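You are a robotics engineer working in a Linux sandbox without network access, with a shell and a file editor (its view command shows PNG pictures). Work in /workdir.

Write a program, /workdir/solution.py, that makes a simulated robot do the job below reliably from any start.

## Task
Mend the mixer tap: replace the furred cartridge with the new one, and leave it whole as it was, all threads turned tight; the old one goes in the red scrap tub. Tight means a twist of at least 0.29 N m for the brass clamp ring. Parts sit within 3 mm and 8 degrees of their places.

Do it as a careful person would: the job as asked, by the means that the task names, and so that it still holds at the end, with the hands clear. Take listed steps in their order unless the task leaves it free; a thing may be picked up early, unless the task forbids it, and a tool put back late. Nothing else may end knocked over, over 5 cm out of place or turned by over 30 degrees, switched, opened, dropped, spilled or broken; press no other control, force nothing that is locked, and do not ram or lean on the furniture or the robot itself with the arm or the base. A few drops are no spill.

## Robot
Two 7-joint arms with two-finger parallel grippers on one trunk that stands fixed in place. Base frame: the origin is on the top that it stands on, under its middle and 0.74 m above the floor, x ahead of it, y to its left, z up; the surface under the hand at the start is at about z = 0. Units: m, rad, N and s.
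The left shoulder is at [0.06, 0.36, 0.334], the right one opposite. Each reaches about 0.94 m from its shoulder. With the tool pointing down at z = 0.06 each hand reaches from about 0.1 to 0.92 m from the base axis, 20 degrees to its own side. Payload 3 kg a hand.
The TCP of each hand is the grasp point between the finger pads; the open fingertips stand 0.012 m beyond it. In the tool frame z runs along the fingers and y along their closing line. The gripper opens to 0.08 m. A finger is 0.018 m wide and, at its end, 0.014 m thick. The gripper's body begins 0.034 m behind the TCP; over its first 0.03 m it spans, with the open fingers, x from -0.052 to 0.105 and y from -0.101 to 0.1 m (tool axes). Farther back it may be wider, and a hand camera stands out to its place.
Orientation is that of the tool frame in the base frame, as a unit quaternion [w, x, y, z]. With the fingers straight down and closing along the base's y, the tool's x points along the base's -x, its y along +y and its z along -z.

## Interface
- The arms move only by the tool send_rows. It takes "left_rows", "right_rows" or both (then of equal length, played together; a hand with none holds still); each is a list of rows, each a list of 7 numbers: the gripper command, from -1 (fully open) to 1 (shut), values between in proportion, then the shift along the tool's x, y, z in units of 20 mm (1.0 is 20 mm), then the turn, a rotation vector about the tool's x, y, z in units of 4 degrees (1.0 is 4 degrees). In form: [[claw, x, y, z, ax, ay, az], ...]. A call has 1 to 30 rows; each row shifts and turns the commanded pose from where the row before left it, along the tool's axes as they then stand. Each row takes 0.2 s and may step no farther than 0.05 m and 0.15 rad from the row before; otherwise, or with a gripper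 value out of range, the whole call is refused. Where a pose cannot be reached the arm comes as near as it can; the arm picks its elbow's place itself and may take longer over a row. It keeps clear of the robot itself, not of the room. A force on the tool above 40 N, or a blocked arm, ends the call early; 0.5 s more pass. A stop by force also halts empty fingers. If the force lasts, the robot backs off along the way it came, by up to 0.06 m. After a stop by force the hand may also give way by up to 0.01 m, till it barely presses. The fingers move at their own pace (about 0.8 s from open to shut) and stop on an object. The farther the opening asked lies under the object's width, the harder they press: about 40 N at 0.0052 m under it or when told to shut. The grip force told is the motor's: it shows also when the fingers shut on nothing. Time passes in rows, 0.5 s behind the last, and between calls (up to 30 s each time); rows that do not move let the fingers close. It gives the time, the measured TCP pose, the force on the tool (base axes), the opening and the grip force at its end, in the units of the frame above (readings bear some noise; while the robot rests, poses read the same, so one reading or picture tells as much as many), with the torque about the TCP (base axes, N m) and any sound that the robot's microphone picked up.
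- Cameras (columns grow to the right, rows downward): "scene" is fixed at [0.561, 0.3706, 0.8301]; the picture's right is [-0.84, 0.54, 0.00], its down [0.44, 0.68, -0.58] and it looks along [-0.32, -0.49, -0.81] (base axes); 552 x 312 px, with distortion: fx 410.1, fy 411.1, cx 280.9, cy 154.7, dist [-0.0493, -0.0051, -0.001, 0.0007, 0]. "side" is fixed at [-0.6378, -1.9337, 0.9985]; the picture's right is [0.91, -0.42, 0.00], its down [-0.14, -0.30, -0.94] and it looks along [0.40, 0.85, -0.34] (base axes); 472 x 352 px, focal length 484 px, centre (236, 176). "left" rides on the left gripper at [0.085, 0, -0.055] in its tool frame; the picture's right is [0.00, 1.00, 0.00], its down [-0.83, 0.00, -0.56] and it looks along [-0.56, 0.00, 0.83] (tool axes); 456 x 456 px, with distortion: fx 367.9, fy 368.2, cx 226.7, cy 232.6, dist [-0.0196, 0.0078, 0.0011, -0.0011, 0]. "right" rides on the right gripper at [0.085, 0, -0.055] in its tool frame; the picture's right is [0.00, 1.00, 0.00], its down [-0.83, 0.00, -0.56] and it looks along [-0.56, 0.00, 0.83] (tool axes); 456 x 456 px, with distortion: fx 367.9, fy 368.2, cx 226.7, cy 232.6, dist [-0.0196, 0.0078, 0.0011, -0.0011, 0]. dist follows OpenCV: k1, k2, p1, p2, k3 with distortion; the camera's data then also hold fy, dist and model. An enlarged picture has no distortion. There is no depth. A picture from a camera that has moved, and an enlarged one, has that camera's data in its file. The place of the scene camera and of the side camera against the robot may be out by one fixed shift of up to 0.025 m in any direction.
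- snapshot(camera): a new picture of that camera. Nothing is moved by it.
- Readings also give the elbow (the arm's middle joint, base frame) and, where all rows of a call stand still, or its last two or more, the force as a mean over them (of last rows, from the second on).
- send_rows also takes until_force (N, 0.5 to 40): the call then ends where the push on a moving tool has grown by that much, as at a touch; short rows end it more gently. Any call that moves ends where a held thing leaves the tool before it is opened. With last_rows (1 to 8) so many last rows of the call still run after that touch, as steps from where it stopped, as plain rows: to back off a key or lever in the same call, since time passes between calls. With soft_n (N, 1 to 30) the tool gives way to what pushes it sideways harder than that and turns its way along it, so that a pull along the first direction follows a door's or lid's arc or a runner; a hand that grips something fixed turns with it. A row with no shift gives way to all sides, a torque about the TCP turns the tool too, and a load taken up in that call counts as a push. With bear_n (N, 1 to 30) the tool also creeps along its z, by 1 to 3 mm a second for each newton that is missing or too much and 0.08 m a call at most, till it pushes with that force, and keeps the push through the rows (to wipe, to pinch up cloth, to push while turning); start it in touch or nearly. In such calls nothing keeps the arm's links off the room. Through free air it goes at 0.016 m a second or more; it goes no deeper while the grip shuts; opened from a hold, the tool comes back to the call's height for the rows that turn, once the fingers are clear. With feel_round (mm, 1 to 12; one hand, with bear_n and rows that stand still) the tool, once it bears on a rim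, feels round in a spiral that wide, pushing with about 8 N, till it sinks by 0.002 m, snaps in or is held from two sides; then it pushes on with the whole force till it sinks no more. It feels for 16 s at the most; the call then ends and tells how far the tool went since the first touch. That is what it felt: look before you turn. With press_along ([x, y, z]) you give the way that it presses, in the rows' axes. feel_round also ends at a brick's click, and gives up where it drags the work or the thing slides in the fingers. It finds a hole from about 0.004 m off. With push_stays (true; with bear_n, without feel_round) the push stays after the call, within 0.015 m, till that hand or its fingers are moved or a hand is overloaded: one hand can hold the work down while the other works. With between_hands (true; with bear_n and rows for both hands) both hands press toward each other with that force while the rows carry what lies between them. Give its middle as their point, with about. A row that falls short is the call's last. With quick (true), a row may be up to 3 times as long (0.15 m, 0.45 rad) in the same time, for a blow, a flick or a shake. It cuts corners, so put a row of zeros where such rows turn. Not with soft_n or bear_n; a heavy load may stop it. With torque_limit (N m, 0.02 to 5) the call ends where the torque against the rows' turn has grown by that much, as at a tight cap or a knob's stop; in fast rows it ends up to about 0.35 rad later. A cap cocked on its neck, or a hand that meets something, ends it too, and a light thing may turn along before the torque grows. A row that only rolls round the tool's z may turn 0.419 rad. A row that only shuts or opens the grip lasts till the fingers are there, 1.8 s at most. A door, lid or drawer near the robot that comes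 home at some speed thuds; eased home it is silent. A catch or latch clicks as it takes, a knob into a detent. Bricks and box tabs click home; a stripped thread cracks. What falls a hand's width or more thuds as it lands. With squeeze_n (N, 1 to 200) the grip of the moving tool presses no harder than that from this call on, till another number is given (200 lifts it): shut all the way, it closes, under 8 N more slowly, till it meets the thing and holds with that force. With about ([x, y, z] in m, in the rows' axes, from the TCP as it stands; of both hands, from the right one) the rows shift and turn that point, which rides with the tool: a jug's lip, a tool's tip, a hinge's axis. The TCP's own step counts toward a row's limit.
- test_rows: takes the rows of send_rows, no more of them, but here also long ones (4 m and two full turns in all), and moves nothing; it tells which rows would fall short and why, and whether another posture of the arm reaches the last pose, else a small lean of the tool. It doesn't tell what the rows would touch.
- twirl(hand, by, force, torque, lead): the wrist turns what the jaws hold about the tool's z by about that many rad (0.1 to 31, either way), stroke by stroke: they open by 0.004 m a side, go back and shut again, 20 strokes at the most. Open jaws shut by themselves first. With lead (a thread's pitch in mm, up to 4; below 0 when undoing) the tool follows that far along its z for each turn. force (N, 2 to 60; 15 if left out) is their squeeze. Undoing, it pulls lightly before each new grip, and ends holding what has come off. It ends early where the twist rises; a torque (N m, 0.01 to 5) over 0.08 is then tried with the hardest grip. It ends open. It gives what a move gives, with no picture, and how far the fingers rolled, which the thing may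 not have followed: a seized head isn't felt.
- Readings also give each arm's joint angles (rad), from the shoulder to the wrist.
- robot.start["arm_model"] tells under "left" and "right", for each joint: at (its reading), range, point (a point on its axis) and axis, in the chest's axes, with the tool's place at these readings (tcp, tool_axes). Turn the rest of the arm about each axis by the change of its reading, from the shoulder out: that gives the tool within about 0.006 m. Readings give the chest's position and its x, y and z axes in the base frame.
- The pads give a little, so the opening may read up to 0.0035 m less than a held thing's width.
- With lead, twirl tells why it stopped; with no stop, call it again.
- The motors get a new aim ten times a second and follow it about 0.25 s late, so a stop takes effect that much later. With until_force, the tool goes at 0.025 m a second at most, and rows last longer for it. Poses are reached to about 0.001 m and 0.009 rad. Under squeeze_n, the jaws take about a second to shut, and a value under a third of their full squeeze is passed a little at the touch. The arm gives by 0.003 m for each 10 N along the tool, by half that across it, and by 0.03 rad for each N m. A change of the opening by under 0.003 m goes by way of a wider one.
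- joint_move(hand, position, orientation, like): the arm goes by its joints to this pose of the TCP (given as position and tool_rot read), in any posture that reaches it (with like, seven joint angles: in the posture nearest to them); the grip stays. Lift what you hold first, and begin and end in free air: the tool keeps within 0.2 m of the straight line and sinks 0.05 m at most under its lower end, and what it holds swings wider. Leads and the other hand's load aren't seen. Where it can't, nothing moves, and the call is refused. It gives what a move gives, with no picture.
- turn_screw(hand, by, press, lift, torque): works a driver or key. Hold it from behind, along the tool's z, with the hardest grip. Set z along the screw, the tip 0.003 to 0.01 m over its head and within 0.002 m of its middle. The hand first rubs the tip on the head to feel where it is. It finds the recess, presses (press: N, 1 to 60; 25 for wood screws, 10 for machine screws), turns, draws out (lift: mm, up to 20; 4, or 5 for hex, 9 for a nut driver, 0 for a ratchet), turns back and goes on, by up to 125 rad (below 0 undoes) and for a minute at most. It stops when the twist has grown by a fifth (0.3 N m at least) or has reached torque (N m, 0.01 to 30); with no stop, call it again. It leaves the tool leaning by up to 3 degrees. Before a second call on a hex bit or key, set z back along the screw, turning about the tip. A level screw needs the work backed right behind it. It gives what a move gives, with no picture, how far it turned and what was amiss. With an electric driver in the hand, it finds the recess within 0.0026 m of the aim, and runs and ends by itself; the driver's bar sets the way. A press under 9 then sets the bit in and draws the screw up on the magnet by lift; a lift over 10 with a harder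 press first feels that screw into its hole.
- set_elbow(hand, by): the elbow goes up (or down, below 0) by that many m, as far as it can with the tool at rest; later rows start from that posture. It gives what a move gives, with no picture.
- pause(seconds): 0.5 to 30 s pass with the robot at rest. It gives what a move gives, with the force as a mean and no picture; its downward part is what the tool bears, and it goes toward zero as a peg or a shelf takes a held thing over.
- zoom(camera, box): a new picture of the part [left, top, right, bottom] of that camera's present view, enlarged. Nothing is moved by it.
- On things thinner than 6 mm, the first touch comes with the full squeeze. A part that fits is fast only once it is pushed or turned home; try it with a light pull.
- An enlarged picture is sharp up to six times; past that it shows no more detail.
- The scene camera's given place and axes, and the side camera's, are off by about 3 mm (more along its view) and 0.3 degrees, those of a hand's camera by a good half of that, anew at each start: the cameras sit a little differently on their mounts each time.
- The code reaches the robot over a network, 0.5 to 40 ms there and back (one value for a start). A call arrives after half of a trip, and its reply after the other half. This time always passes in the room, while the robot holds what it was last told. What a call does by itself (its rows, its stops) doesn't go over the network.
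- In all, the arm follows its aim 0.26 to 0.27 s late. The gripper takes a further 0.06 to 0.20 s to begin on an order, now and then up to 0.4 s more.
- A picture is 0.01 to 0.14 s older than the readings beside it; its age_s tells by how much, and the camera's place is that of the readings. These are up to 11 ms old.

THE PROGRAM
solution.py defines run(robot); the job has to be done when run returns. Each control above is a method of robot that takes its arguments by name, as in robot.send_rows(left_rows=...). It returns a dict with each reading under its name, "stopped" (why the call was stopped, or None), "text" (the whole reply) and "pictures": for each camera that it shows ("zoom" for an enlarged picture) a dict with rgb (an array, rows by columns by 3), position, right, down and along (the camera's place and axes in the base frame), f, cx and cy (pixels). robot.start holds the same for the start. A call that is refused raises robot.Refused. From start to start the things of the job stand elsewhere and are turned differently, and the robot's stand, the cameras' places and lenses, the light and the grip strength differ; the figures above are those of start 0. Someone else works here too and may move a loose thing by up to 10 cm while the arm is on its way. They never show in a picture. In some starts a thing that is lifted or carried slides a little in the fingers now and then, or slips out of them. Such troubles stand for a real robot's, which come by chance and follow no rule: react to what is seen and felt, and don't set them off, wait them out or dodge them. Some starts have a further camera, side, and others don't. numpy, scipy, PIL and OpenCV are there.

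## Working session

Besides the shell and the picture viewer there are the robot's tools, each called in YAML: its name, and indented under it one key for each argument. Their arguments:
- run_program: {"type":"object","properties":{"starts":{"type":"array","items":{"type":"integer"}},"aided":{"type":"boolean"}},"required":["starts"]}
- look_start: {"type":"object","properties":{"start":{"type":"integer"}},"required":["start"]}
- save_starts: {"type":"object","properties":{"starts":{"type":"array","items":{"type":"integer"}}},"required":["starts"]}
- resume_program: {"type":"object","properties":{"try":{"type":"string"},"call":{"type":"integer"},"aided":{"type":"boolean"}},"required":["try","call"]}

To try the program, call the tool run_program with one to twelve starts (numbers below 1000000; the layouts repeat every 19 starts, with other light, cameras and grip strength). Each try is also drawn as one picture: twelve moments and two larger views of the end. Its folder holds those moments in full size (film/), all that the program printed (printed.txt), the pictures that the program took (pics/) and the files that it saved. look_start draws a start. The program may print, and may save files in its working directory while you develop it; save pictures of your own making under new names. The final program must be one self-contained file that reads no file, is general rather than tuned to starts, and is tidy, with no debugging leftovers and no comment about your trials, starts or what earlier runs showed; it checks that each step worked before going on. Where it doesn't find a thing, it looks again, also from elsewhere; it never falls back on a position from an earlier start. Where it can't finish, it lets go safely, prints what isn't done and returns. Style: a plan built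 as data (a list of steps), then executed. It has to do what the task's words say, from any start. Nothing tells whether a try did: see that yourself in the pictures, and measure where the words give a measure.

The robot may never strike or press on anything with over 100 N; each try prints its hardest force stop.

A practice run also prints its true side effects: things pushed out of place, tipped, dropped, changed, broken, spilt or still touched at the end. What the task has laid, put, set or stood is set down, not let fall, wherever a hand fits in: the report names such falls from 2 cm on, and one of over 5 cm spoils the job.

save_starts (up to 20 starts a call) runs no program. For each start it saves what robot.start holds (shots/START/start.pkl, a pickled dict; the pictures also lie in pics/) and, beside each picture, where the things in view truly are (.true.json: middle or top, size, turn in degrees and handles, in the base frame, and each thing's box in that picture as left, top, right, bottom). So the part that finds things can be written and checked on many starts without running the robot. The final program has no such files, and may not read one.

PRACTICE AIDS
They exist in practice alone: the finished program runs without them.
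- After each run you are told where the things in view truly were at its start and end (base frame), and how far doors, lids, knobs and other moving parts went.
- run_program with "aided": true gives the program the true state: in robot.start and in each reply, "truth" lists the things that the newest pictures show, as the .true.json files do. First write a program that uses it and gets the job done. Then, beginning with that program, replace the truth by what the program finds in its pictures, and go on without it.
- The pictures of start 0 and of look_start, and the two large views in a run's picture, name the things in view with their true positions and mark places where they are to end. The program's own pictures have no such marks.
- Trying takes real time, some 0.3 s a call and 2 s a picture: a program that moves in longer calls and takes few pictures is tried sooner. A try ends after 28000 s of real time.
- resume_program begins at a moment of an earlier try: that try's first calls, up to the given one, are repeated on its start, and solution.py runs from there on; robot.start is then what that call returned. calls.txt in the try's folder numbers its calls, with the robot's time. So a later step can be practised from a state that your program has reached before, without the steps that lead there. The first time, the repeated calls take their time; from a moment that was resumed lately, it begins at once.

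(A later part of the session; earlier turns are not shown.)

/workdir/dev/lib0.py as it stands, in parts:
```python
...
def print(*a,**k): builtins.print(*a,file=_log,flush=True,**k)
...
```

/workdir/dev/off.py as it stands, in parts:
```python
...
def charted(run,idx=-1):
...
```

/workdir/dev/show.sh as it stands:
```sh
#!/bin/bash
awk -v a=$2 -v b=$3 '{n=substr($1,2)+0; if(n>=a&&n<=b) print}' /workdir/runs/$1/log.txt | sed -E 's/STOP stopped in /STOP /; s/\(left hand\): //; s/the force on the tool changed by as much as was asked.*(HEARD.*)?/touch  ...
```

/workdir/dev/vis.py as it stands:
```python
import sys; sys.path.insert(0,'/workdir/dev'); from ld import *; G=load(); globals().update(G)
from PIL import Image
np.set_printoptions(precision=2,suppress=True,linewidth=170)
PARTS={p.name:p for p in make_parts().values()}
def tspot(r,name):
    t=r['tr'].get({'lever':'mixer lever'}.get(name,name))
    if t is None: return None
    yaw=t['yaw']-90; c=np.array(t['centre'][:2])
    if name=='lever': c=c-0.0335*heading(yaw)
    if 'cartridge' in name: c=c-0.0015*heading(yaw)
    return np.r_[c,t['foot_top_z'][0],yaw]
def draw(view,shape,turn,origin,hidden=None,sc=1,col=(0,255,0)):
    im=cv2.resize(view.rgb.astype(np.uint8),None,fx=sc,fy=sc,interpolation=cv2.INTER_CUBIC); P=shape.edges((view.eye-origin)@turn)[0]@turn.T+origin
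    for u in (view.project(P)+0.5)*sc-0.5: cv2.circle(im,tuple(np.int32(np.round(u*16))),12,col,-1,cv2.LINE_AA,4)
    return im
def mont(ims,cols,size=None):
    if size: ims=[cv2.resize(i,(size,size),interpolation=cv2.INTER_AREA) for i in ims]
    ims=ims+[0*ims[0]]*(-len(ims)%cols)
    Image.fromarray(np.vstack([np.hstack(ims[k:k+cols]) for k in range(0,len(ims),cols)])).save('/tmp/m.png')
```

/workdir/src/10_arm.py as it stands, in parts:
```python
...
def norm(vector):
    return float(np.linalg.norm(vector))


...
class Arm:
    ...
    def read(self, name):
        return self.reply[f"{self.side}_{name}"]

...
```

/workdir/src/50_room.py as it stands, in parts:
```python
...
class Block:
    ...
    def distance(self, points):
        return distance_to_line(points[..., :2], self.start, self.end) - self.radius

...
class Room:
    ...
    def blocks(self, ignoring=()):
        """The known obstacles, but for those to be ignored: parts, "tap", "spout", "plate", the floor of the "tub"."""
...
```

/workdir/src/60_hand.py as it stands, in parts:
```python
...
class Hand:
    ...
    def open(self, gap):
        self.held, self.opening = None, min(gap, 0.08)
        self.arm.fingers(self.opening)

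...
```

View /tmp/m.png

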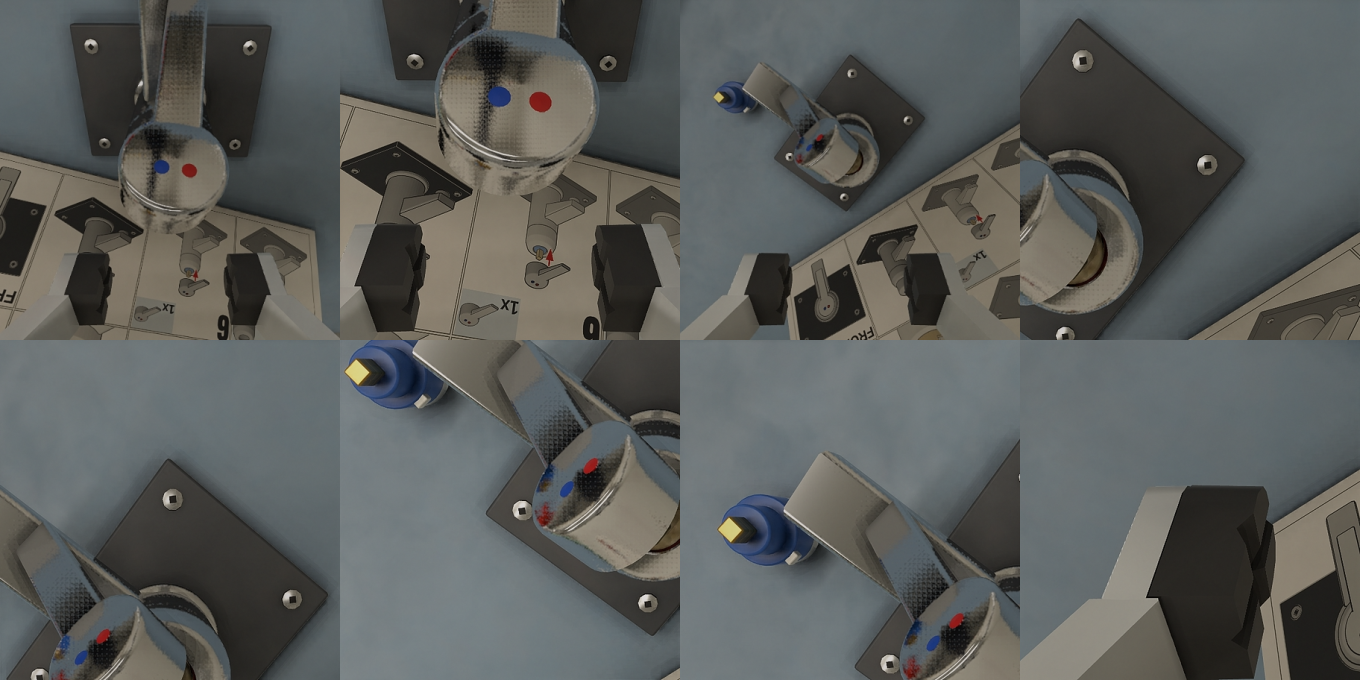

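```bash
cd /workdir; cat > /tmp/t4.py <<'E'
exec(open('dev/off.py').read())
ims=[]
for run in ('039_start0','039_start5','039_start16','039_start11'):
    j,P,T=charted(run); last=None
    for r in P:
        t=r['tr'].get('leaflet')
        if t and (last is None or norm(np.subtract(t['centre'],last[1]))>0.003): print(run,last and last[0],r['n'],t['centre'],t['yaw'])
        if t: last=(r['n'],t['centre'])
    img=np.dstack([j.room.strange*900,j.room.bare*120,j.room.bare*0]).astype(np.uint8)
    for b in j.room.blocks(): img[b.distance(j.room.cells)<0]=(255,255,255)
    for b in j.room.robot: img[b.distance(j.room.cells)<0]=(90,90,255)
    ims+=[P[0]['pic']['rgb'],np.ascontiguousarray(img[::-1,::-1])]
mont(ims,4,380)
E
python3 /tmp/t4.py; dev/show.sh 039_start0 283 332 210 | grep -v "test:\|find_tub"
```

```text
039_start0 None 16 [0.524, -0.058, 0.133] -90.0
039_start0 268 293 [0.516, -0.067, 0.133] -89.0
039_start0 321 337 [0.503, -0.146, 0.133] -90.0
039_start5 None 8 [0.523, 0.119, 0.133] -89.0
039_start5 336 422 [0.531, 0.129, 0.133] -88.0
039_start5 611 617 [0.535, 0.126, 0.133] -89.0
039_start16 None 8 [0.52, 0.096, 0.133] -92.0
039_start11 None 15 [-0.2, -0.142, 0.133] 78.0
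[283 367s] send 11 {'until_force': 3.0} [0.5893 0.2672 0.0241] [38.8 0.2 0.3] F [-0.2, -0.2, 0.3] T -0.01 gap 0.0338 
[284 369s] send 19 {'until_force': 3.0} [0.5899 0.2671 0.0189] [38.8 0.2 0.3] F [0.3, -0.2, 0.9] T -0.01 gap 0.0338 STOP row 9 touch 
[285 370s] send 1 fingers [0.5899 0.2671 0.0189] [38.8 0.2 0.3] F [-0.14, 0.07, -0.09] T -0.01 gap 0.0519 
[286 371s] send 3 [0.5885 0.2664 0.0314] [38.8 0.1 0.3] F [0.7, 0.1, 0.3] T -0.04 gap 0.0519 
[287 373s] send 4 [0.5886 0.2671 0.0869] [38.9 0.1 0.3] F [-0.6, 0.4, 0.1] T 0.0 gap 0.0519 
[288 374s] send 1 fingers [0.5886 0.2671 0.0868] [38.9 0.1 0.3] F [-0.04, -0.1, 0.01] T -0.01 gap 0.0579 
[290 375s] send 6 [0.5588 0.2421 0.1502] [ 39.1 -25.3 -0.5] F [0.1, 0.8, -0.4] T 0.0 gap 0.0579 q[-0.6 0.2 0.8 2.4 -1.2 0.6 1.9] 
[291 377s] send 3 [0.5594 0.2436 0.0989] [ 39. -25.2 -0.4] F [-0.8, -0.1, -0.1] T 0.0 gap 0.0579 
[292 378s] send 2 [0.5592 0.2435 0.0992] [ 39. -25.2 -0.4] F [-0.17, -0.1, -0.01] T -0.01 gap 0.0579 
[294 378s] recognise new cartridge at [0.5654 0.248 ] score 0.59 lie 1 [ 0.5819 0.2616 0. 35.4634] was [ 0.5811 0.2602 0. 38.8023] true [0.576, 0.258, 0.018] (array([ 0.576, 0.258, -0.007, 36. ]), 90)
[295 379s] send 3 [0.5784 0.2585 0.0509] [ 35.8 -25.1 -0.2] F [-0.1, 0.0, 0.0] T 0.02 gap 0.0579 
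[296 381s] send 8 {'until_force': 4} [0.5895 0.2677 0.0194] [ 35.8 -25.2 -0.1] F [-0.4, 0.3, 0.3] T 0.02 gap 0.0579 
[297 382s] send 1 [0.5894 0.2674 0.0182] [ 35.8 -25.2 -0.1] F [0.3, 0.1, -0.2] T -0.01 gap 0.0579 
[298 383s] send 1 [0.5909 0.2679 0.018 ] [ 35.8 -25.2 -0.1] F [0.8, -0.3, -0.4] T 0.02 gap 0.0579 
[299 385s] send 1 {'squeeze_n': 6} [0.5907 0.2678 0.0178] [ 35.5 -25.2 -0.1] F [0.08, 0.02, -0.13] T 0.01 gap 0.0346 ('gf', 5.7) 
[300 387s] send 4 [0.5907 0.2678 0.0178] [ 35.5 -25.2 -0.1] F [-0.13, -0.07, 0.05] T 0.02 gap 0.0346 
[301 388s] send 1 fingers [0.5907 0.2678 0.0178] [ 35.5 -25.2 -0.1] F [0.21, -0.06, 0.18] T 0.0 gap 0.0335 ('gf', 37.8) 
[302 393s] MOVED new cartridge [0.576, 0.258, 0.018] -> [0.59, 0.267, 0.062] 162.0 tilt 8
[302 393s] send 22 [0.5911 0.2685 0.0455] [38.8 57.2 -0.2] F [0.4, 0.1, -1.2] T -0.02 gap 0.0335 q[-0.5 1. 0.6 1.6 0.1 1.5 0.7] 
[303 397s] MOVED new cartridge [0.59, 0.267, 0.062] -> [0.589, 0.268, 0.04] 162.0 tilt 8
[303 397s] send 15 {'until_force': 2.5} [0.5909 0.2683 0.0231] [38.7 57.2 -0.1] F [-0.1, 0.0, -0.6] T 0.0 gap 0.0335 
[304 398s] send 1 fingers [0.5909 0.2683 0.0231] [38.7 57.2 -0.1] F [0.09, 0.05, -0.31] T 0.01 gap 0.0426 
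[305 399s] send 24 [0.5963 0.2736 0.0303] [38.8 57.3 0.2] F [0.7, 0.4, 0.7] T 0.02 gap 0.0426 STOP row 4 the arm was blocked (hand on something outside); the commanded pose is now the measured one q[-0.5 1.1 0.
[305 399s] ## stopped in row 4 the arm was blocked (hand on something outside); the commanded pose is now the measured one
[306 400s] send 1 fingers [0.5963 0.2737 0.0303] [38.8 57.3 0.2] F [-0.08, 0.3, 0.28] T -0.03 gap 0.0545 
[308 406s] send 30 {'until_force': 20} [0.5962 0.2737 0.1797] [38.7 57.5 -0.4] F [0.0, -0.5, -0.3] T 0.01 gap 0.0545 
[309 408s] send 4 {'until_force': 20} [0.5965 0.2738 0.1997] [38.8 57.4 -0.3] F [-0.2, -0.1, -0.1] T -0.05 gap 0.0545 
[311 411s] send 12 [0.5935 0.2596 0.2787] [-10.8 18.9 -0.3] F [-0.5, -1.0, -0.6] T 0.01 gap 0.0545 q[-0.6 0.3 0.9 1.9 -0.2 1.4 0.2] 
[312 412s] send 2 [0.5935 0.2596 0.2787] [-10.6 18.9 -0.3] F [-0.04, -0.01, 0.21] T 0.0 gap 0.0545 
[314 412s] recognise new cartridge at [0.5891 0.2698] score 0.76 lie 0 [ 0.592 0.2701 0. 71. ] was [ 0.5819 0.2616 0. 35.4634] true [0.592, 0.271, 0.036] (array([ 0.592, 0.271, 0. , 71. ]), 0)
[315 413s] send 1 fingers [0.5935 0.2595 0.2786] [-10.6 18.9 -0.3] F [-0.11, -0.2, 0.16] T 0.01 gap 0.0476 
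[317 418s] send 21 [0.5928 0.2699 0.2793] [-161. 0.1 0. ] F [-0.6, -0.4, -0.1] T 0.0 gap 0.0476 q[-1. 0.1 1.2 2.2 -0.1 0.9 -2.6] 
[318 420s] send 6 [0.593 0.2702 0.1417] [-161. 0. 0.] F [0.0, -0.4, -0.4] T 0.0 gap 0.0476 q[-0.7 0.4 0.9 2.2 -0.6 0.7 -2.3] 
[319 421s] send 2 [0.593 0.2704 0.1422] [-161. 0.1 0. ] F [0.26, -0.18, 0.12] T -0.01 gap 0.0476 
[321 421s] recognise new cartridge at [0.598 0.2719] score 0.69 lie 0 [ 0.592 0.27 0. 71. ] was [ 0.592 0.2701 0. 71. ] true [0.592, 0.271, 0.036] (array([ 0.592, 0.271, 0. , 71. ]), 0)
[322 423s] send 3 [0.5934 0.2697 0.0916] [-161. 0. 0.] F [-0.4, 0.2, 0.2] T 0.02 gap 0.0476 
[323 424s] send 1 [0.5927 0.2705 0.0907] [-161. 0.1 0. ] F [-0.2, -0.1, -0.2] T 0.02 gap 0.0476 
[324 426s] send 8 {'until_force': 4} [0.5918 0.2705 0.0535] [-160.9 -0. 0.1] F [-0.6, 0.1, 0.8] T 0.0 gap 0.0476 
[325 426s] send 1 [0.5918 0.2705 0.0525] [-161. 0.1 0.1] F [-0.6, 0.4, -0.3] T 0.0 gap 0.0476 
[326 428s] send 1 fingers [0.5917 0.2705 0.0525] [-161. 0.1 0. ] F [0.04, -0.05, 0.24] T -0.02 gap 0.0228 ('gf', 40.2) 
[327 429s] send 3 [0.5915 0.2706 0.0639] [-161. 0. 0.] F [-0.5, 0.6, -0.1] T -0.01 gap 0.0228 
[328 430s] send 3 [0.5901 0.2686 0.102 ] [-161. 0. 0.] F [0.0, -0.8, -0.9] T 0.02 gap 0.0228 
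[330 434s] send 18 [0.4163 0.0759 0.2066] [-82.3 -0.9 2.5] F [0.1, -0.8, 0.0] T 0.0 gap 0.0228 STOP row 16 the force on the tool passed its limit at 40 N (the readings are from after the stop); the commanded po
[330 434s] ## stopped in row 16 the force on the tool passed its limit at 40 N (the readings are from after the stop); the commanded pose is now the measured one
[332 434s] send 1 {'until_force': 20} [0.4166 0.0757 0.2076] [-82.3 -1.2 0.3] F [-0.7, 0.3, -0.8] T 0.04 gap 0.0228 
```

View /tmp/m.png

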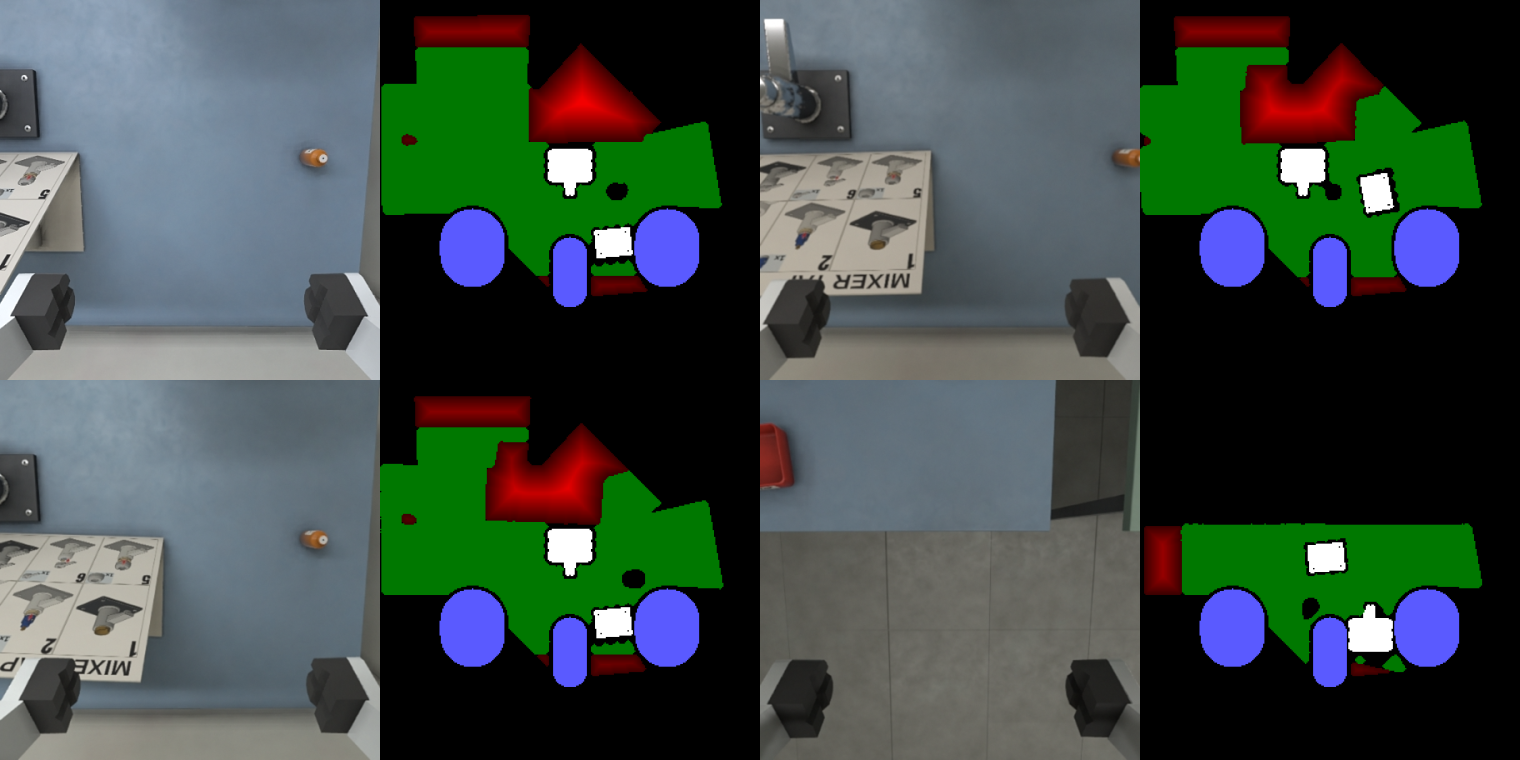

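```bash
cd /workdir; dev/show.sh 039_start5 606 618 170 | grep -v "test:\|find_tub"; echo; dev/show.sh 039_start11 630 712 230 | grep -v "find_tub\|fingers \[" | cut -c1-190
```

```text
[606 685s] send 3 [0.3397 0.0997 0.1216] [-43.1 0.3 0. ] F [-0.3, 1.2, 0.1] T 0.03 gap 0.0608 
[607 686s] send 3 [0.3394 0.0995 0.1333] [-42.6 0.3 0. ] F [0.0, 0.0, 0.3] T 0.02 gap 0.0608 
[608 688s] send 5 [0.3398 0.0998 0.2005] [-42.6 0. 0. ] F [0.8, 1.3, -0.2] T 0.01 gap 0.0608 q[ 0.4 -0.3 0.4 2.8 0.2 0.7 -0.1] 
[609 689s] send 2 [0.34 0.0997 0.2002] [-42.6 0. 0. ] F [-0.01, -0.04, -0.18] T -0.03 gap 0.0608 
[611 689s] recognise_lean brass clamp ring None (array([ 0.34 , 0.1 , 0.105, -162. ]), 0)
[611 689s] measure_on_tap brass clamp ring rise 0.3 seen 0.85 true (array([ 0.34 , 0.1 , 0.105, -162. ]), 0)
[611 689s] ## fit the red stop ring
[612 690s] send 1 fingers [0.34 0.0998 0.2001] [-42.6 0. 0. ] F [0.06, 0.03, -0.25] T 0.0 gap 0.0587 
[614 694s] send 12 [0.558 0.4423 0.1998] [-0.8 -0.2 -0.1] F [-0.1, -0.4, 0.4] T -0.04 gap 0.0587 q[-0.1 0.1 -0. 2.4 0. 0.7 -0.2] 
[615 695s] send 5 [0.5601 0.4405 0.0789] [-0.6 0. 0. ] F [0.1, -0.1, 0.0] T 0.03 gap 0.0587 q[-0.1 0.4 -0. 2.4 0. 0.4 -0.2] 
[616 696s] send 2 [0.5595 0.4406 0.079 ] [-0.6 0. 0. ] F [-0.06, 0.07, -0.07] T 0.03 gap 0.0587 
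[618 696s] recognise red stop ring at [0.5584 0.4389] score 0.85 lie 0 [ 0.5605 0.439 0. -137.8077] was [ 0.561 0.44 0. -137.8077] true [0.56, 0.44, 0.005] (array([ 0.56,

[630 462s] send 24 [0.3479 0.1976 0.1268] [-73.4 0.1 -0.1] F [0.3, 0.3, -0.1] T 0.02 gap 0.0426 q[ 2.7 0.3 -2. 2.9 0.7 0.5 -1.2] 
[632 465s] send 13 [0.3558 0.2375 0.2794] [-22. 19.1 0.3] F [-0.5, -0.1, 0.0] T -0.03 gap 0.0426 q[ 2.2 1.1 -2. 2.5 0.7 1.7 -0.7] 
[633 466s] send 2 [0.3559 0.2374 0.2794] [-22.3 19.1 0.2] F [-0.12, -0.14, -0.06] T -0.01 gap 0.0426 
[635 466s] recognise new cartridge at [0.3366 0.2374] score 0.74 lie 0 [ 0.3372 0.2357 0. 317. ] was [ 0.3454 0.2429 0. 207.0418] true [0.338, 0.235, 0.036] (array([ 0.338, 0.235, 0. , -43. 
[637 476s] join 0 [0.3572 0.2382 0.2799] [-22.2 19.2 -0.1] F [-0.9, 0.2, -1.0] T 0.0 gap 0.0478 q[-1.7 0.7 2.2 2.6 -0.5 1.4 0.5] 
[638 476s] test: fall short: row 27 (row 27: the arm would meet the robot's body; short by 0.019 m and 0.0 rad; another posture of the arm reaches 
[640 483s] send 30 [ 0.2401 -0.1004 0.1504] [-131.5 0.2 -0.2] F [-1.7, 0.5, 0.1] T -0.02 gap 0.0478 q[-1.2 -0.2 2.4 2.4 0.2 0.6 -1.3] 
[641 486s] send 11 [0.336 0.2349 0.15 ] [-138.6 0.1 0.1] F [0.4, 0.4, -0.4] T 0.02 gap 0.0478 q[-2. 0.5 2.2 3. -0.8 0.6 -1.5] 
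[642 487s] send 1 [0.3357 0.235 0.1431] [-138.5 0.3 -0. ] F [0.1, -0.4, -0.4] T -0.01 gap 0.0478 
[643 488s] send 2 [0.3362 0.2354 0.1437] [-138.5 0.3 -0. ] F [0.17, -0.19, 0.13] T 0.0 gap 0.0478 
[645 488s] recognise new cartridge at [0.3406 0.2397] score 0.74 lie 0 [ 0.3373 0.236 0. 317. ] was [ 0.3372 0.2357 0. 317. ] true [0.338, 0.235, 0.036] (array([ 0.338, 0.235, 0. , -43. ]), 
[646 489s] send 3 [0.3363 0.237 0.0912] [-138.4 0.1 0. ] F [0.0, 0.5, -0.4] T 0.01 gap 0.0478 
[647 490s] send 1 [0.3372 0.2361 0.0911] [-138.5 0.3 -0. ] F [0.4, -0.1, -0.6] T 0.0 gap 0.0478 
[648 492s] send 8 {'until_force': 4} [0.337 0.2352 0.0528] [-138.5 -0.1 0.1] F [0.0, -0.2, 0.0] T -0.03 gap 0.0478 
[649 493s] send 1 [0.3369 0.2349 0.0521] [-138.5 -0.1 0.1] F [0.8, -0.3, -0.2] T 0.0 gap 0.0478 
[650 494s] send 1 [0.3378 0.2357 0.0519] [-138.5 -0.1 0.1] F [-1.1, 0.0, 0.6] T 0.01 gap 0.0478 
[652 496s] send 3 [0.3376 0.2354 0.0638] [-138.5 -0.1 0.1] F [0.5, -0.2, -0.6] T 0.02 gap 0.0227 
[653 498s] send 3 [0.3379 0.2363 0.102 ] [-138.5 0.3 -0. ] F [0.6, 0.8, 0.1] T 0.0 gap 0.0227 
[654 498s] test: fall short: row 19, 21, 22, 23, 24, 25, 26 (row 19: the arm would meet the robot's body; short by 0.008 m and 0.017 rad; another p
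[655 498s] test: fall short: row 25 (row 25: the arm would meet the robot's body; short by 0.048 m and 0.0 rad; another posture of the arm reaches 
[656 498s] test: fall short: row 23, 24, 25, 26 (row 23: the arm would meet the robot's body; short by 0.044 m and 0.0 rad; another posture of the 
[657 498s] test: fall short: row 25 (row 25: the arm would meet the robot's body; short by 0.036 m and 0.0 rad; another posture of the arm reaches 
[659 502s] send 17 [ 0.239 -0.0996 0.3193] [-68.7 0.2 -0.1] F [-0.7, 0.2, -0.6] T -0.03 gap 0.0227 q[-0.4 -1. 1.3 2.2 1. 1.5 -0.7] 
[659 502s] REFUSED joint_move it found no way there; nothing moved
[660 502s] test: fall short: row 9, 11, 12, 13, 14, 15, 16, 17, 18 (row 9: the arm would meet the robot's body; short by 0.012 m and 0.017 rad; ano
[661 502s] test: fall short: row 20 (row 20: the arm would meet the robot's body; short by 0.012 m and 0.0 rad; another posture of the arm reaches 
[662 502s] test: fall short: row 22, 23, 24, 25, 26, 27 (row 22: the arm would meet the robot's body; short by 0.031 m and 0.0 rad; another posture
[663 502s] test: fall short: row 24 (row 24: the arm would meet the robot's body; short by 0.021 m and 0.0 rad; another posture of the arm reaches 
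[663 502s] REFUSED joint_move it found no way there; nothing moved
[663 502s] REFUSED joint_move it found no way there; nothing moved
[665 504s] send 4 [0.1806 0.0206 0.3193] [-60.7 0.1 -0.2] F [0.5, 0.5, -0.4] T -0.01 gap 0.0227 
[666 506s] send 9 [0.1814 0.0202 0.1112] [-60.5 -0.1 0.1] F [-0.2, 0.3, -0.7] T 0.03 gap 0.0227 q[-0.2 -0.8 1.6 2.7 1.2 0.8 -0.7] 
[667 507s] send 2 [0.1813 0.0202 0.1114] [-60.5 0. 0. ] F [0.18, -0.18, -0.21] T -0.01 gap 0.0227 
[668 507s] measure_in_hand new cartridge shift [ 0.2 0. -1.9] seen 0.89 true [-0.2 1.9 -0.4] -0.0 tilt 0
[669 510s] send 11 {'until_force': 3.0} [0.1813 0.0199 0.0573] [-60.5 0. 0. ] F [0.2, 0.5, -1.2] T 0.01 gap 0.0227 
[670 512s] send 30 {'until_force': 3.0} [0.1806 0.0194 0.052 ] [-60.5 0. 0. ] F [-0.3, 0.4, 0.8] T -0.01 gap 0.0227 STOP row 7 touch 
[672 514s] send 3 [0.1807 0.02 0.0646] [-60.5 0. 0. ] F [-0.5, 0.0, 0.4] T 0.02 gap 0.0416 
[673 515s] send 4 [0.1808 0.0206 0.1244] [-60.5 -0.1 0.1] F [0.3, -0.4, -0.3] T -0.03 gap 0.0416 
[673 515s] ## the new cartridge has to be taken anew
[676 520s] send 16 {'until_force': 20} [0.1803 0.0197 0.2008] [-60.5 -0.1 0.1] F [0.2, 0.8, 0.0] T 0.02 gap 0.0537 
[679 522s] send 3 [0.1805 0.02 0.1433] [-60.5 0. 0. ] F [0.5, -0.6, 0.2] T 0.0 gap 0.0477 
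[680 523s] send 2 [0.1802 0.02 0.1431] [-60.5 -0.1 0.1] F [-0.18, -0.01, 0.05] T -0.04 gap 0.0477 
[682 523s] recognise new cartridge at [0.1771 0.0248] score 0.74 lie 0 [ 0.1805 0.0189 0. 35. ] was [ 0.1806 0.0194 0. 35.0129] true [0.182, 0.02, 0.036] (array([ 0.182, 0.02 , 0. , 35. ]), 
[683 525s] send 3 [0.1804 0.0199 0.0919] [-60.5 0.1 0.1] F [-0.1, 0.2, 0.2] T -0.01 gap 0.0477 
[684 527s] send 8 {'until_force': 4} [0.1799 0.0195 0.0523] [-60.5 0.1 0.1] F [0.3, -0.1, 0.7] T 0.03 gap 0.0477 
[685 528s] send 1 [0.18 0.0197 0.0516] [-60.5 -0.1 0.1] F [0.4, -0.1, 0.6] T 0.0 gap 0.0477 
[686 528s] send 1 [0.1803 0.0181 0.0527] [-60.5 -0.1 0.1] F [-0.2, -0.8, 0.9] T 0.01 gap 0.0477 
[687 529s] send 1 [0.1807 0.0186 0.052 ] [-60.7 -0.1 0.1] F [-0.3, -0.1, 0.1] T 0.01 gap 0.0477 
[689 531s] send 3 [0.1812 0.0191 0.0634] [-60.5 0.4 -0.2] F [0.1, 0.3, -0.6] T 0.0 gap 0.0225 
[690 532s] send 3 [0.1818 0.0194 0.102 ] [-60.5 0.4 -0.1] F [0.7, -0.6, -1.3] T 0.0 gap 0.0225 
[691 532s] test: fall short: row 10, 12, 13, 14, 15, 16, 17 (row 10: the arm would meet the robot's body; short by 0.022 m and 0.052 rad; another p
[692 532s] test: fall short: row 24 (row 24: the arm would meet the robot's body; short by 0.029 m and 0.0 rad; another posture of the arm reaches 
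[693 532s] test: fall short: row 22, 23, 24, 25, 26 (row 22: the arm would meet the robot's body; short by 0.023 m and 0.0 rad; another posture of 
[694 532s] test: fall short: row 23 (row 23: the arm would meet the robot's body; short by 0.022 m and 0.0 rad; another posture of the arm reaches 
[696 535s] send 11 [ 0.2406 -0.0998 0.318 ] [-68.7 0.2 -0.1] F [0.7, 0.3, 0.4] T 0.0 gap 0.0225 q[-0.2 -0.5 1.2 2.2 0.5 1.1 -0.4] 
[696 535s] REFUSED joint_move it found no way there; nothing moved
[697 535s] test: fall short: row 10, 12, 13, 14, 15, 16, 17, 18 (row 10: the arm would meet the robot's body; short by 0.024 m and 0.052 rad; anoth
[698 535s] test: fall short: row 20 (row 20: the arm would meet the robot's body; short by 0.012 m and 0.0 rad; another posture of the arm reaches 
[699 535s] test: fall short: row 22, 23, 24, 25, 26, 27 (row 22: the arm would meet the robot's body; short by 0.03 m and 0.0 rad; another posture 
[700 535s] test: fall short: row 24 (row 24: the arm would meet the robot's body; short by 0.02 m and 0.0 rad; another posture of the arm reaches t
[700 535s] REFUSED joint_move it found no way there; nothing moved
[700 535s] REFUSED joint_move it found no way there; nothing moved
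[702 537s] send 4 [0.1822 0.0198 0.3182] [-60.8 0.1 -0.1] F [-0.1, -0.5, -0.7] T 0.03 gap 0.0225 
[703 540s] send 9 [0.1801 0.0191 0.1109] [-60.8 0.3 -0. ] F [0.4, 0.2, -0.5] T 0.01 gap 0.0225 q[-0.2 -0.5 1.6 2.8 1. 0.6 -0.5] 
[704 541s] send 2 [0.1799 0.0191 0.1109] [-60.8 0.3 -0. ] F [-0.24, 0.0, -0.55] T 0.01 gap 0.0225 
[705 541s] measure_in_hand new cartridge shift [ 0.6 0. -1.1] seen 0.92 true [ 1.1 1.9 -0.1] 0.3 tilt 0
[706 544s] send 11 {'until_force': 3.0} [0.1799 0.0208 0.0577] [-60.8 0.3 -0. ] F [-0.3, -0.4, -0.1] T 0.0 gap 0.0225 
[707 546s] send 30 {'until_force': 3.0} [0.1801 0.0204 0.0521] [-60.8 0.3 -0. ] F [0.9, 0.2, 0.5] T 0.0 gap 0.0225 STOP row 8 touch 
[709 548s] send 3 [0.1808 0.0213 0.0639] [-60.8 0.3 -0. ] F [0.1, -1.0, 0.1] T -0.02 gap 0.0416 
[710 549s] send 4 [0.1791 0.0211 0.1225] [-60.8 0.3 -0. ] F [0.4, -0.5, -0.2] T 0.03 gap 0.0416 
[710 549s] ## the new cartridge has to be taken anew
```

```bash
cd /workdir; dev/show.sh 039_start11 1156 1212 200 | grep -v "test:\|find_tub" | cut -c1-175; grep -h "truly, at the end" -r runs/*/printed.txt | head -2
```

```text
[1156 1042s] send 2 [0.349 0.2748 0.2795] [-16.2 18.8 0.1] F [0.29, -0.24, 0.05] T 0.01 gap 0.0514 
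[1158 1042s] recognise lever at [0.3406 0.2717] score 0.72 lie 0 [ 0.3416 0.2691 0. 34.0351] was [ 0.3378 0.2789 0. -144.3132] true [0.369, 0.288, 0.017] (array([ 0.3412, 0.26
[1159 1045s] send 1 fingers [0.349 0.2748 0.2794] [-16.1 18.8 0.1] F [0.08, 0.08, -0.05] T -0.02 gap 0.066 
[1160 1054s] join 0 [0.3495 0.2754 0.2792] [-16.2 19.1 -0. ] F [0.3, 0.1, 0.7] T 0.03 gap 0.066 q[-1.9 0.8 2.3 2.6 -0.5 1.4 0.5] 
[1163 1061s] send 30 [ 0.2398 -0.0998 0.1499] [-117.2 0.1 -0.2] F [-0.7, -0.8, 0.0] T 0.01 gap 0.066 q[-1.2 -0.2 2.5 2.4 0.2 0.6 -1. ] 
[1164 1064s] send 15 [0.3404 0.2693 0.1507] [-146.1 -0.1 0.2] F [0.6, 0.6, 0.9] T 0.02 gap 0.066 q[-2.1 0.6 2.1 3. -0.9 0.7 -1.7] 
[1165 1065s] send 2 [0.3412 0.2702 0.1061] [-145.9 0.1 -0.1] F [0.6, -1.1, 0.1] T -0.02 gap 0.066 
[1166 1066s] send 2 [0.3407 0.2703 0.1052] [-145.9 0.1 -0.1] F [0.03, 0.14, -0.17] T 0.0 gap 0.066 
[1168 1066s] recognise lever at [0.3415 0.2716] score 0.57 lie 0 [ 0.3414 0.2689 0. 32.9693] was [ 0.3416 0.2691 0. 34.0351] true [0.369, 0.288, 0.017] (array([ 0.3412, 0.2693
[1169 1070s] send 3 [0.341 0.2694 0.053 ] [-145.9 -0. 0.1] F [1.0, 0.4, 0.7] T -0.01 gap 0.066 
[1170 1072s] send 8 {'until_force': 4} [0.3408 0.2686 0.0153] [-145.9 0. 0. ] F [0.0, -0.2, -0.5] T -0.01 gap 0.066 
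[1171 1073s] send 1 [0.3408 0.2684 0.0139] [-145.9 0. 0. ] F [-0.4, 0.3, 0.0] T 0.01 gap 0.066 
[1172 1074s] send 1 fingers [0.3408 0.2684 0.0139] [-145.9 0. 0. ] F [0.01, -0.03, 0.0] T 0.01 gap 0.0414 ('gf', 34.1) 
[1173 1076s] send 3 [0.3399 0.2689 0.0262] [-145.9 0. 0. ] F [0.4, 0.0, -0.9] T 0.0 gap 0.0414 
[1174 1077s] send 3 [0.3405 0.268 0.0639] [-145.9 0. 0. ] F [-0.2, -0.4, -0.6] T 0.05 gap 0.0414 
[1180 1083s] send 19 [ 0.2414 -0.1002 0.3202] [-68.6 -0.3 0. ] F [-0.3, -0.2, -1.4] T -0.01 gap 0.0414 q[-1.2 0.2 2.4 2.3 -0.2 1. 0.1] 
[1181 1084s] join 0 [ 0.2397 -0.1002 0.32 ] [-68.7 -0. -0.3] F [-0.2, -0.1, -0.7] T 0.0 gap 0.0414 q[-0.5 0.6 1.9 2.2 -0.6 1.2 0.4] 
[1183 1088s] send 15 [ 0.0084 -0.1497 0.3183] [-178.6 -0.3 -0. ] F [0.1, -0.6, -0.6] T 0.01 gap 0.0414 q[ 0.1 0.8 1.8 2.2 -0.8 1.3 -0.9] 
[1184 1090s] send 5 [ 0.0091 -0.1487 0.198 ] [-179. 0.1 0.2] F [-0.6, -1.2, -1.8] T 0.0 gap 0.0414 q[ 0.2 0.8 1.5 2.3 -1. 1.1 -0.8] 
[1185 1090s] send 2 [ 0.0091 -0.1485 0.1982] [-178.9 0.1 0.1] F [-0.39, -0.3, -0.9] T -0.01 gap 0.0414 
[1187 1090s] measure_in_hand lever shift [ 4. 0. -2.1] seen 0.88 true [0.6 0.1 0.3] 1.0 tilt 0
[1188 1092s] send 2 [ 0.0051 -0.1495 0.1878] [-178.9 0.1 0.1] F [0.6, 0.0, -1.3] T 0.01 gap 0.0414 
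[1189 1092s] send 1 [ 0.0058 -0.1505 0.1876] [-178.9 0.1 0.1] F [-0.8, -0.3, -0.9] T -0.03 gap 0.0414 
[1190 1096s] send 28 {'until_force': 3.0} [ 0.0056 -0.1509 0.1676] [-178.9 0.1 0.1] F [-0.8, 0.0, -0.7] T 0.0 gap 0.0414 STOP row 16 touch 
[1191 1098s] send 7 {'bear_n': 5.0, 'soft_n': 1.5} [ 0.0055 -0.151 0.1675] [-178.9 0.1 0.1] F [0.39, 1.03, 3.67] T -0.01 gap 0.0414 
[1192 1099s] send 1 [ 0.0056 -0.1506 0.1695] [-178.9 0.1 0.1] F [-0.6, -0.1, -1.9] T 0.01 gap 0.0414 
[1193 1100s] send 2 [ 0.0055 -0.1507 0.1696] [-178.9 0.1 0.1] F [0.04, -0.09, -0.73] T 0.05 gap 0.0414 
[1195 1100s] measure_in_hand lever shift [-2.5 0. 1.2] seen 0.89 true [-3.8 -0.1 2.8] 1.0 tilt 0
[1196 1100s] send 1 [ 0.0083 -0.15 0.169 ] [-175.2 -0.1 -0. ] F [1.2, 1.3, -0.3] T -0.02 gap 0.0414 
[1197 1101s] send 1 [ 0.0075 -0.1509 0.1703] [-174.7 -0.2 -0.1] F [0.6, -0.3, -0.9] T 0.0 gap 0.0414 
[1198 1103s] send 16 {'until_force': 3.0} [ 0.0089 -0.1508 0.1651] [-174.7 -0.2 -0.1] F [0.2, 0.0, -0.8] T 0.0 gap 0.0414 STOP row 7 touch 
[1199 1105s] send 7 {'bear_n': 5.0, 'soft_n': 1.5} [ 0.0087 -0.1502 0.1583] [-174.7 -0.1 -0.1] F [1.46, -0.11, 0.09] T -0.02 gap 0.0414 
[1200 1106s] send 7 {'until_force': 3.0} [ 0.0088 -0.1508 0.155 ] [-174.7 -0.2 -0.1] F [0.3, 0.6, -1.2] T -0.04 gap 0.0414 STOP row 4 touch 
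[1201 1108s] send 7 {'bear_n': 14.0, 'soft_n': 1.5} [ 0.0089 -0.1501 0.1527] [-174.7 0.1 0.1] F [0.12, 1.61, 11.49] T 0.05 gap 0.0414 HEARD snap 
[1202 1110s] send 1 fingers [ 0.0089 -0.1502 0.1526] [-174.7 0.1 0.1] F [0.06, -0.24, 0.16] T -0.01 gap 0.0603 
[1203 1111s] send 3 [ 0.0097 -0.1482 0.1583] [-174.7 0.5 -0.3] F [0.2, 0.8, 0.3] T -0.01 gap 0.0603 
[1204 1112s] send 3 [ 0.0101 -0.1481 0.1947] [-174.7 0.5 -0.2] F [-0.7, 0.0, 0.7] T -0.01 gap 0.0603 
[1205 1113s] send 2 [ 0.0098 -0.1481 0.1945] [-174.7 0.5 -0.3] F [0.21, -0.11, 0.01] T 0.02 gap 0.0603 
[1207 1113s] recognise_lean lever None (array([ 0.0096, -0.1499, 0.139 , 5. ]), 0)
[1207 1113s] measure_on_tap lever rise 1.0 seen 0.95 true (array([ 0.0096, -0.1499, 0.139 , 5. ]), 0)
[1207 1113s] ## take the hand away
[1208 1114s] send 1 fingers [ 0.0098 -0.1481 0.1945] [-174.7 0.5 -0.3] F [-0.08, -0.21, 0.31] T -0.01 gap 0.0723 
[1210 1115s] send 1 {'until_force': 20} [ 0.0098 -0.1481 0.1945] [-174.7 0.5 -0.3] F [0.4, 0.6, 0.1] T -0.02 gap 0.0723 
[1211 1116s] send 1 fingers [ 0.0097 -0.1481 0.1945] [-174.7 0.3 -0.4] F [0.2, 0.39, -0.1] T -0.05 gap 0.0801 
[1212 1117s] send 3 [ 0.0102 -0.1484 0.2741] [-174.7 0.3 -0.4] F [0.0, -0.8, -1.0] T -0.02 gap 0.0801 
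[1212 1117s] ## The tap is mended.
```

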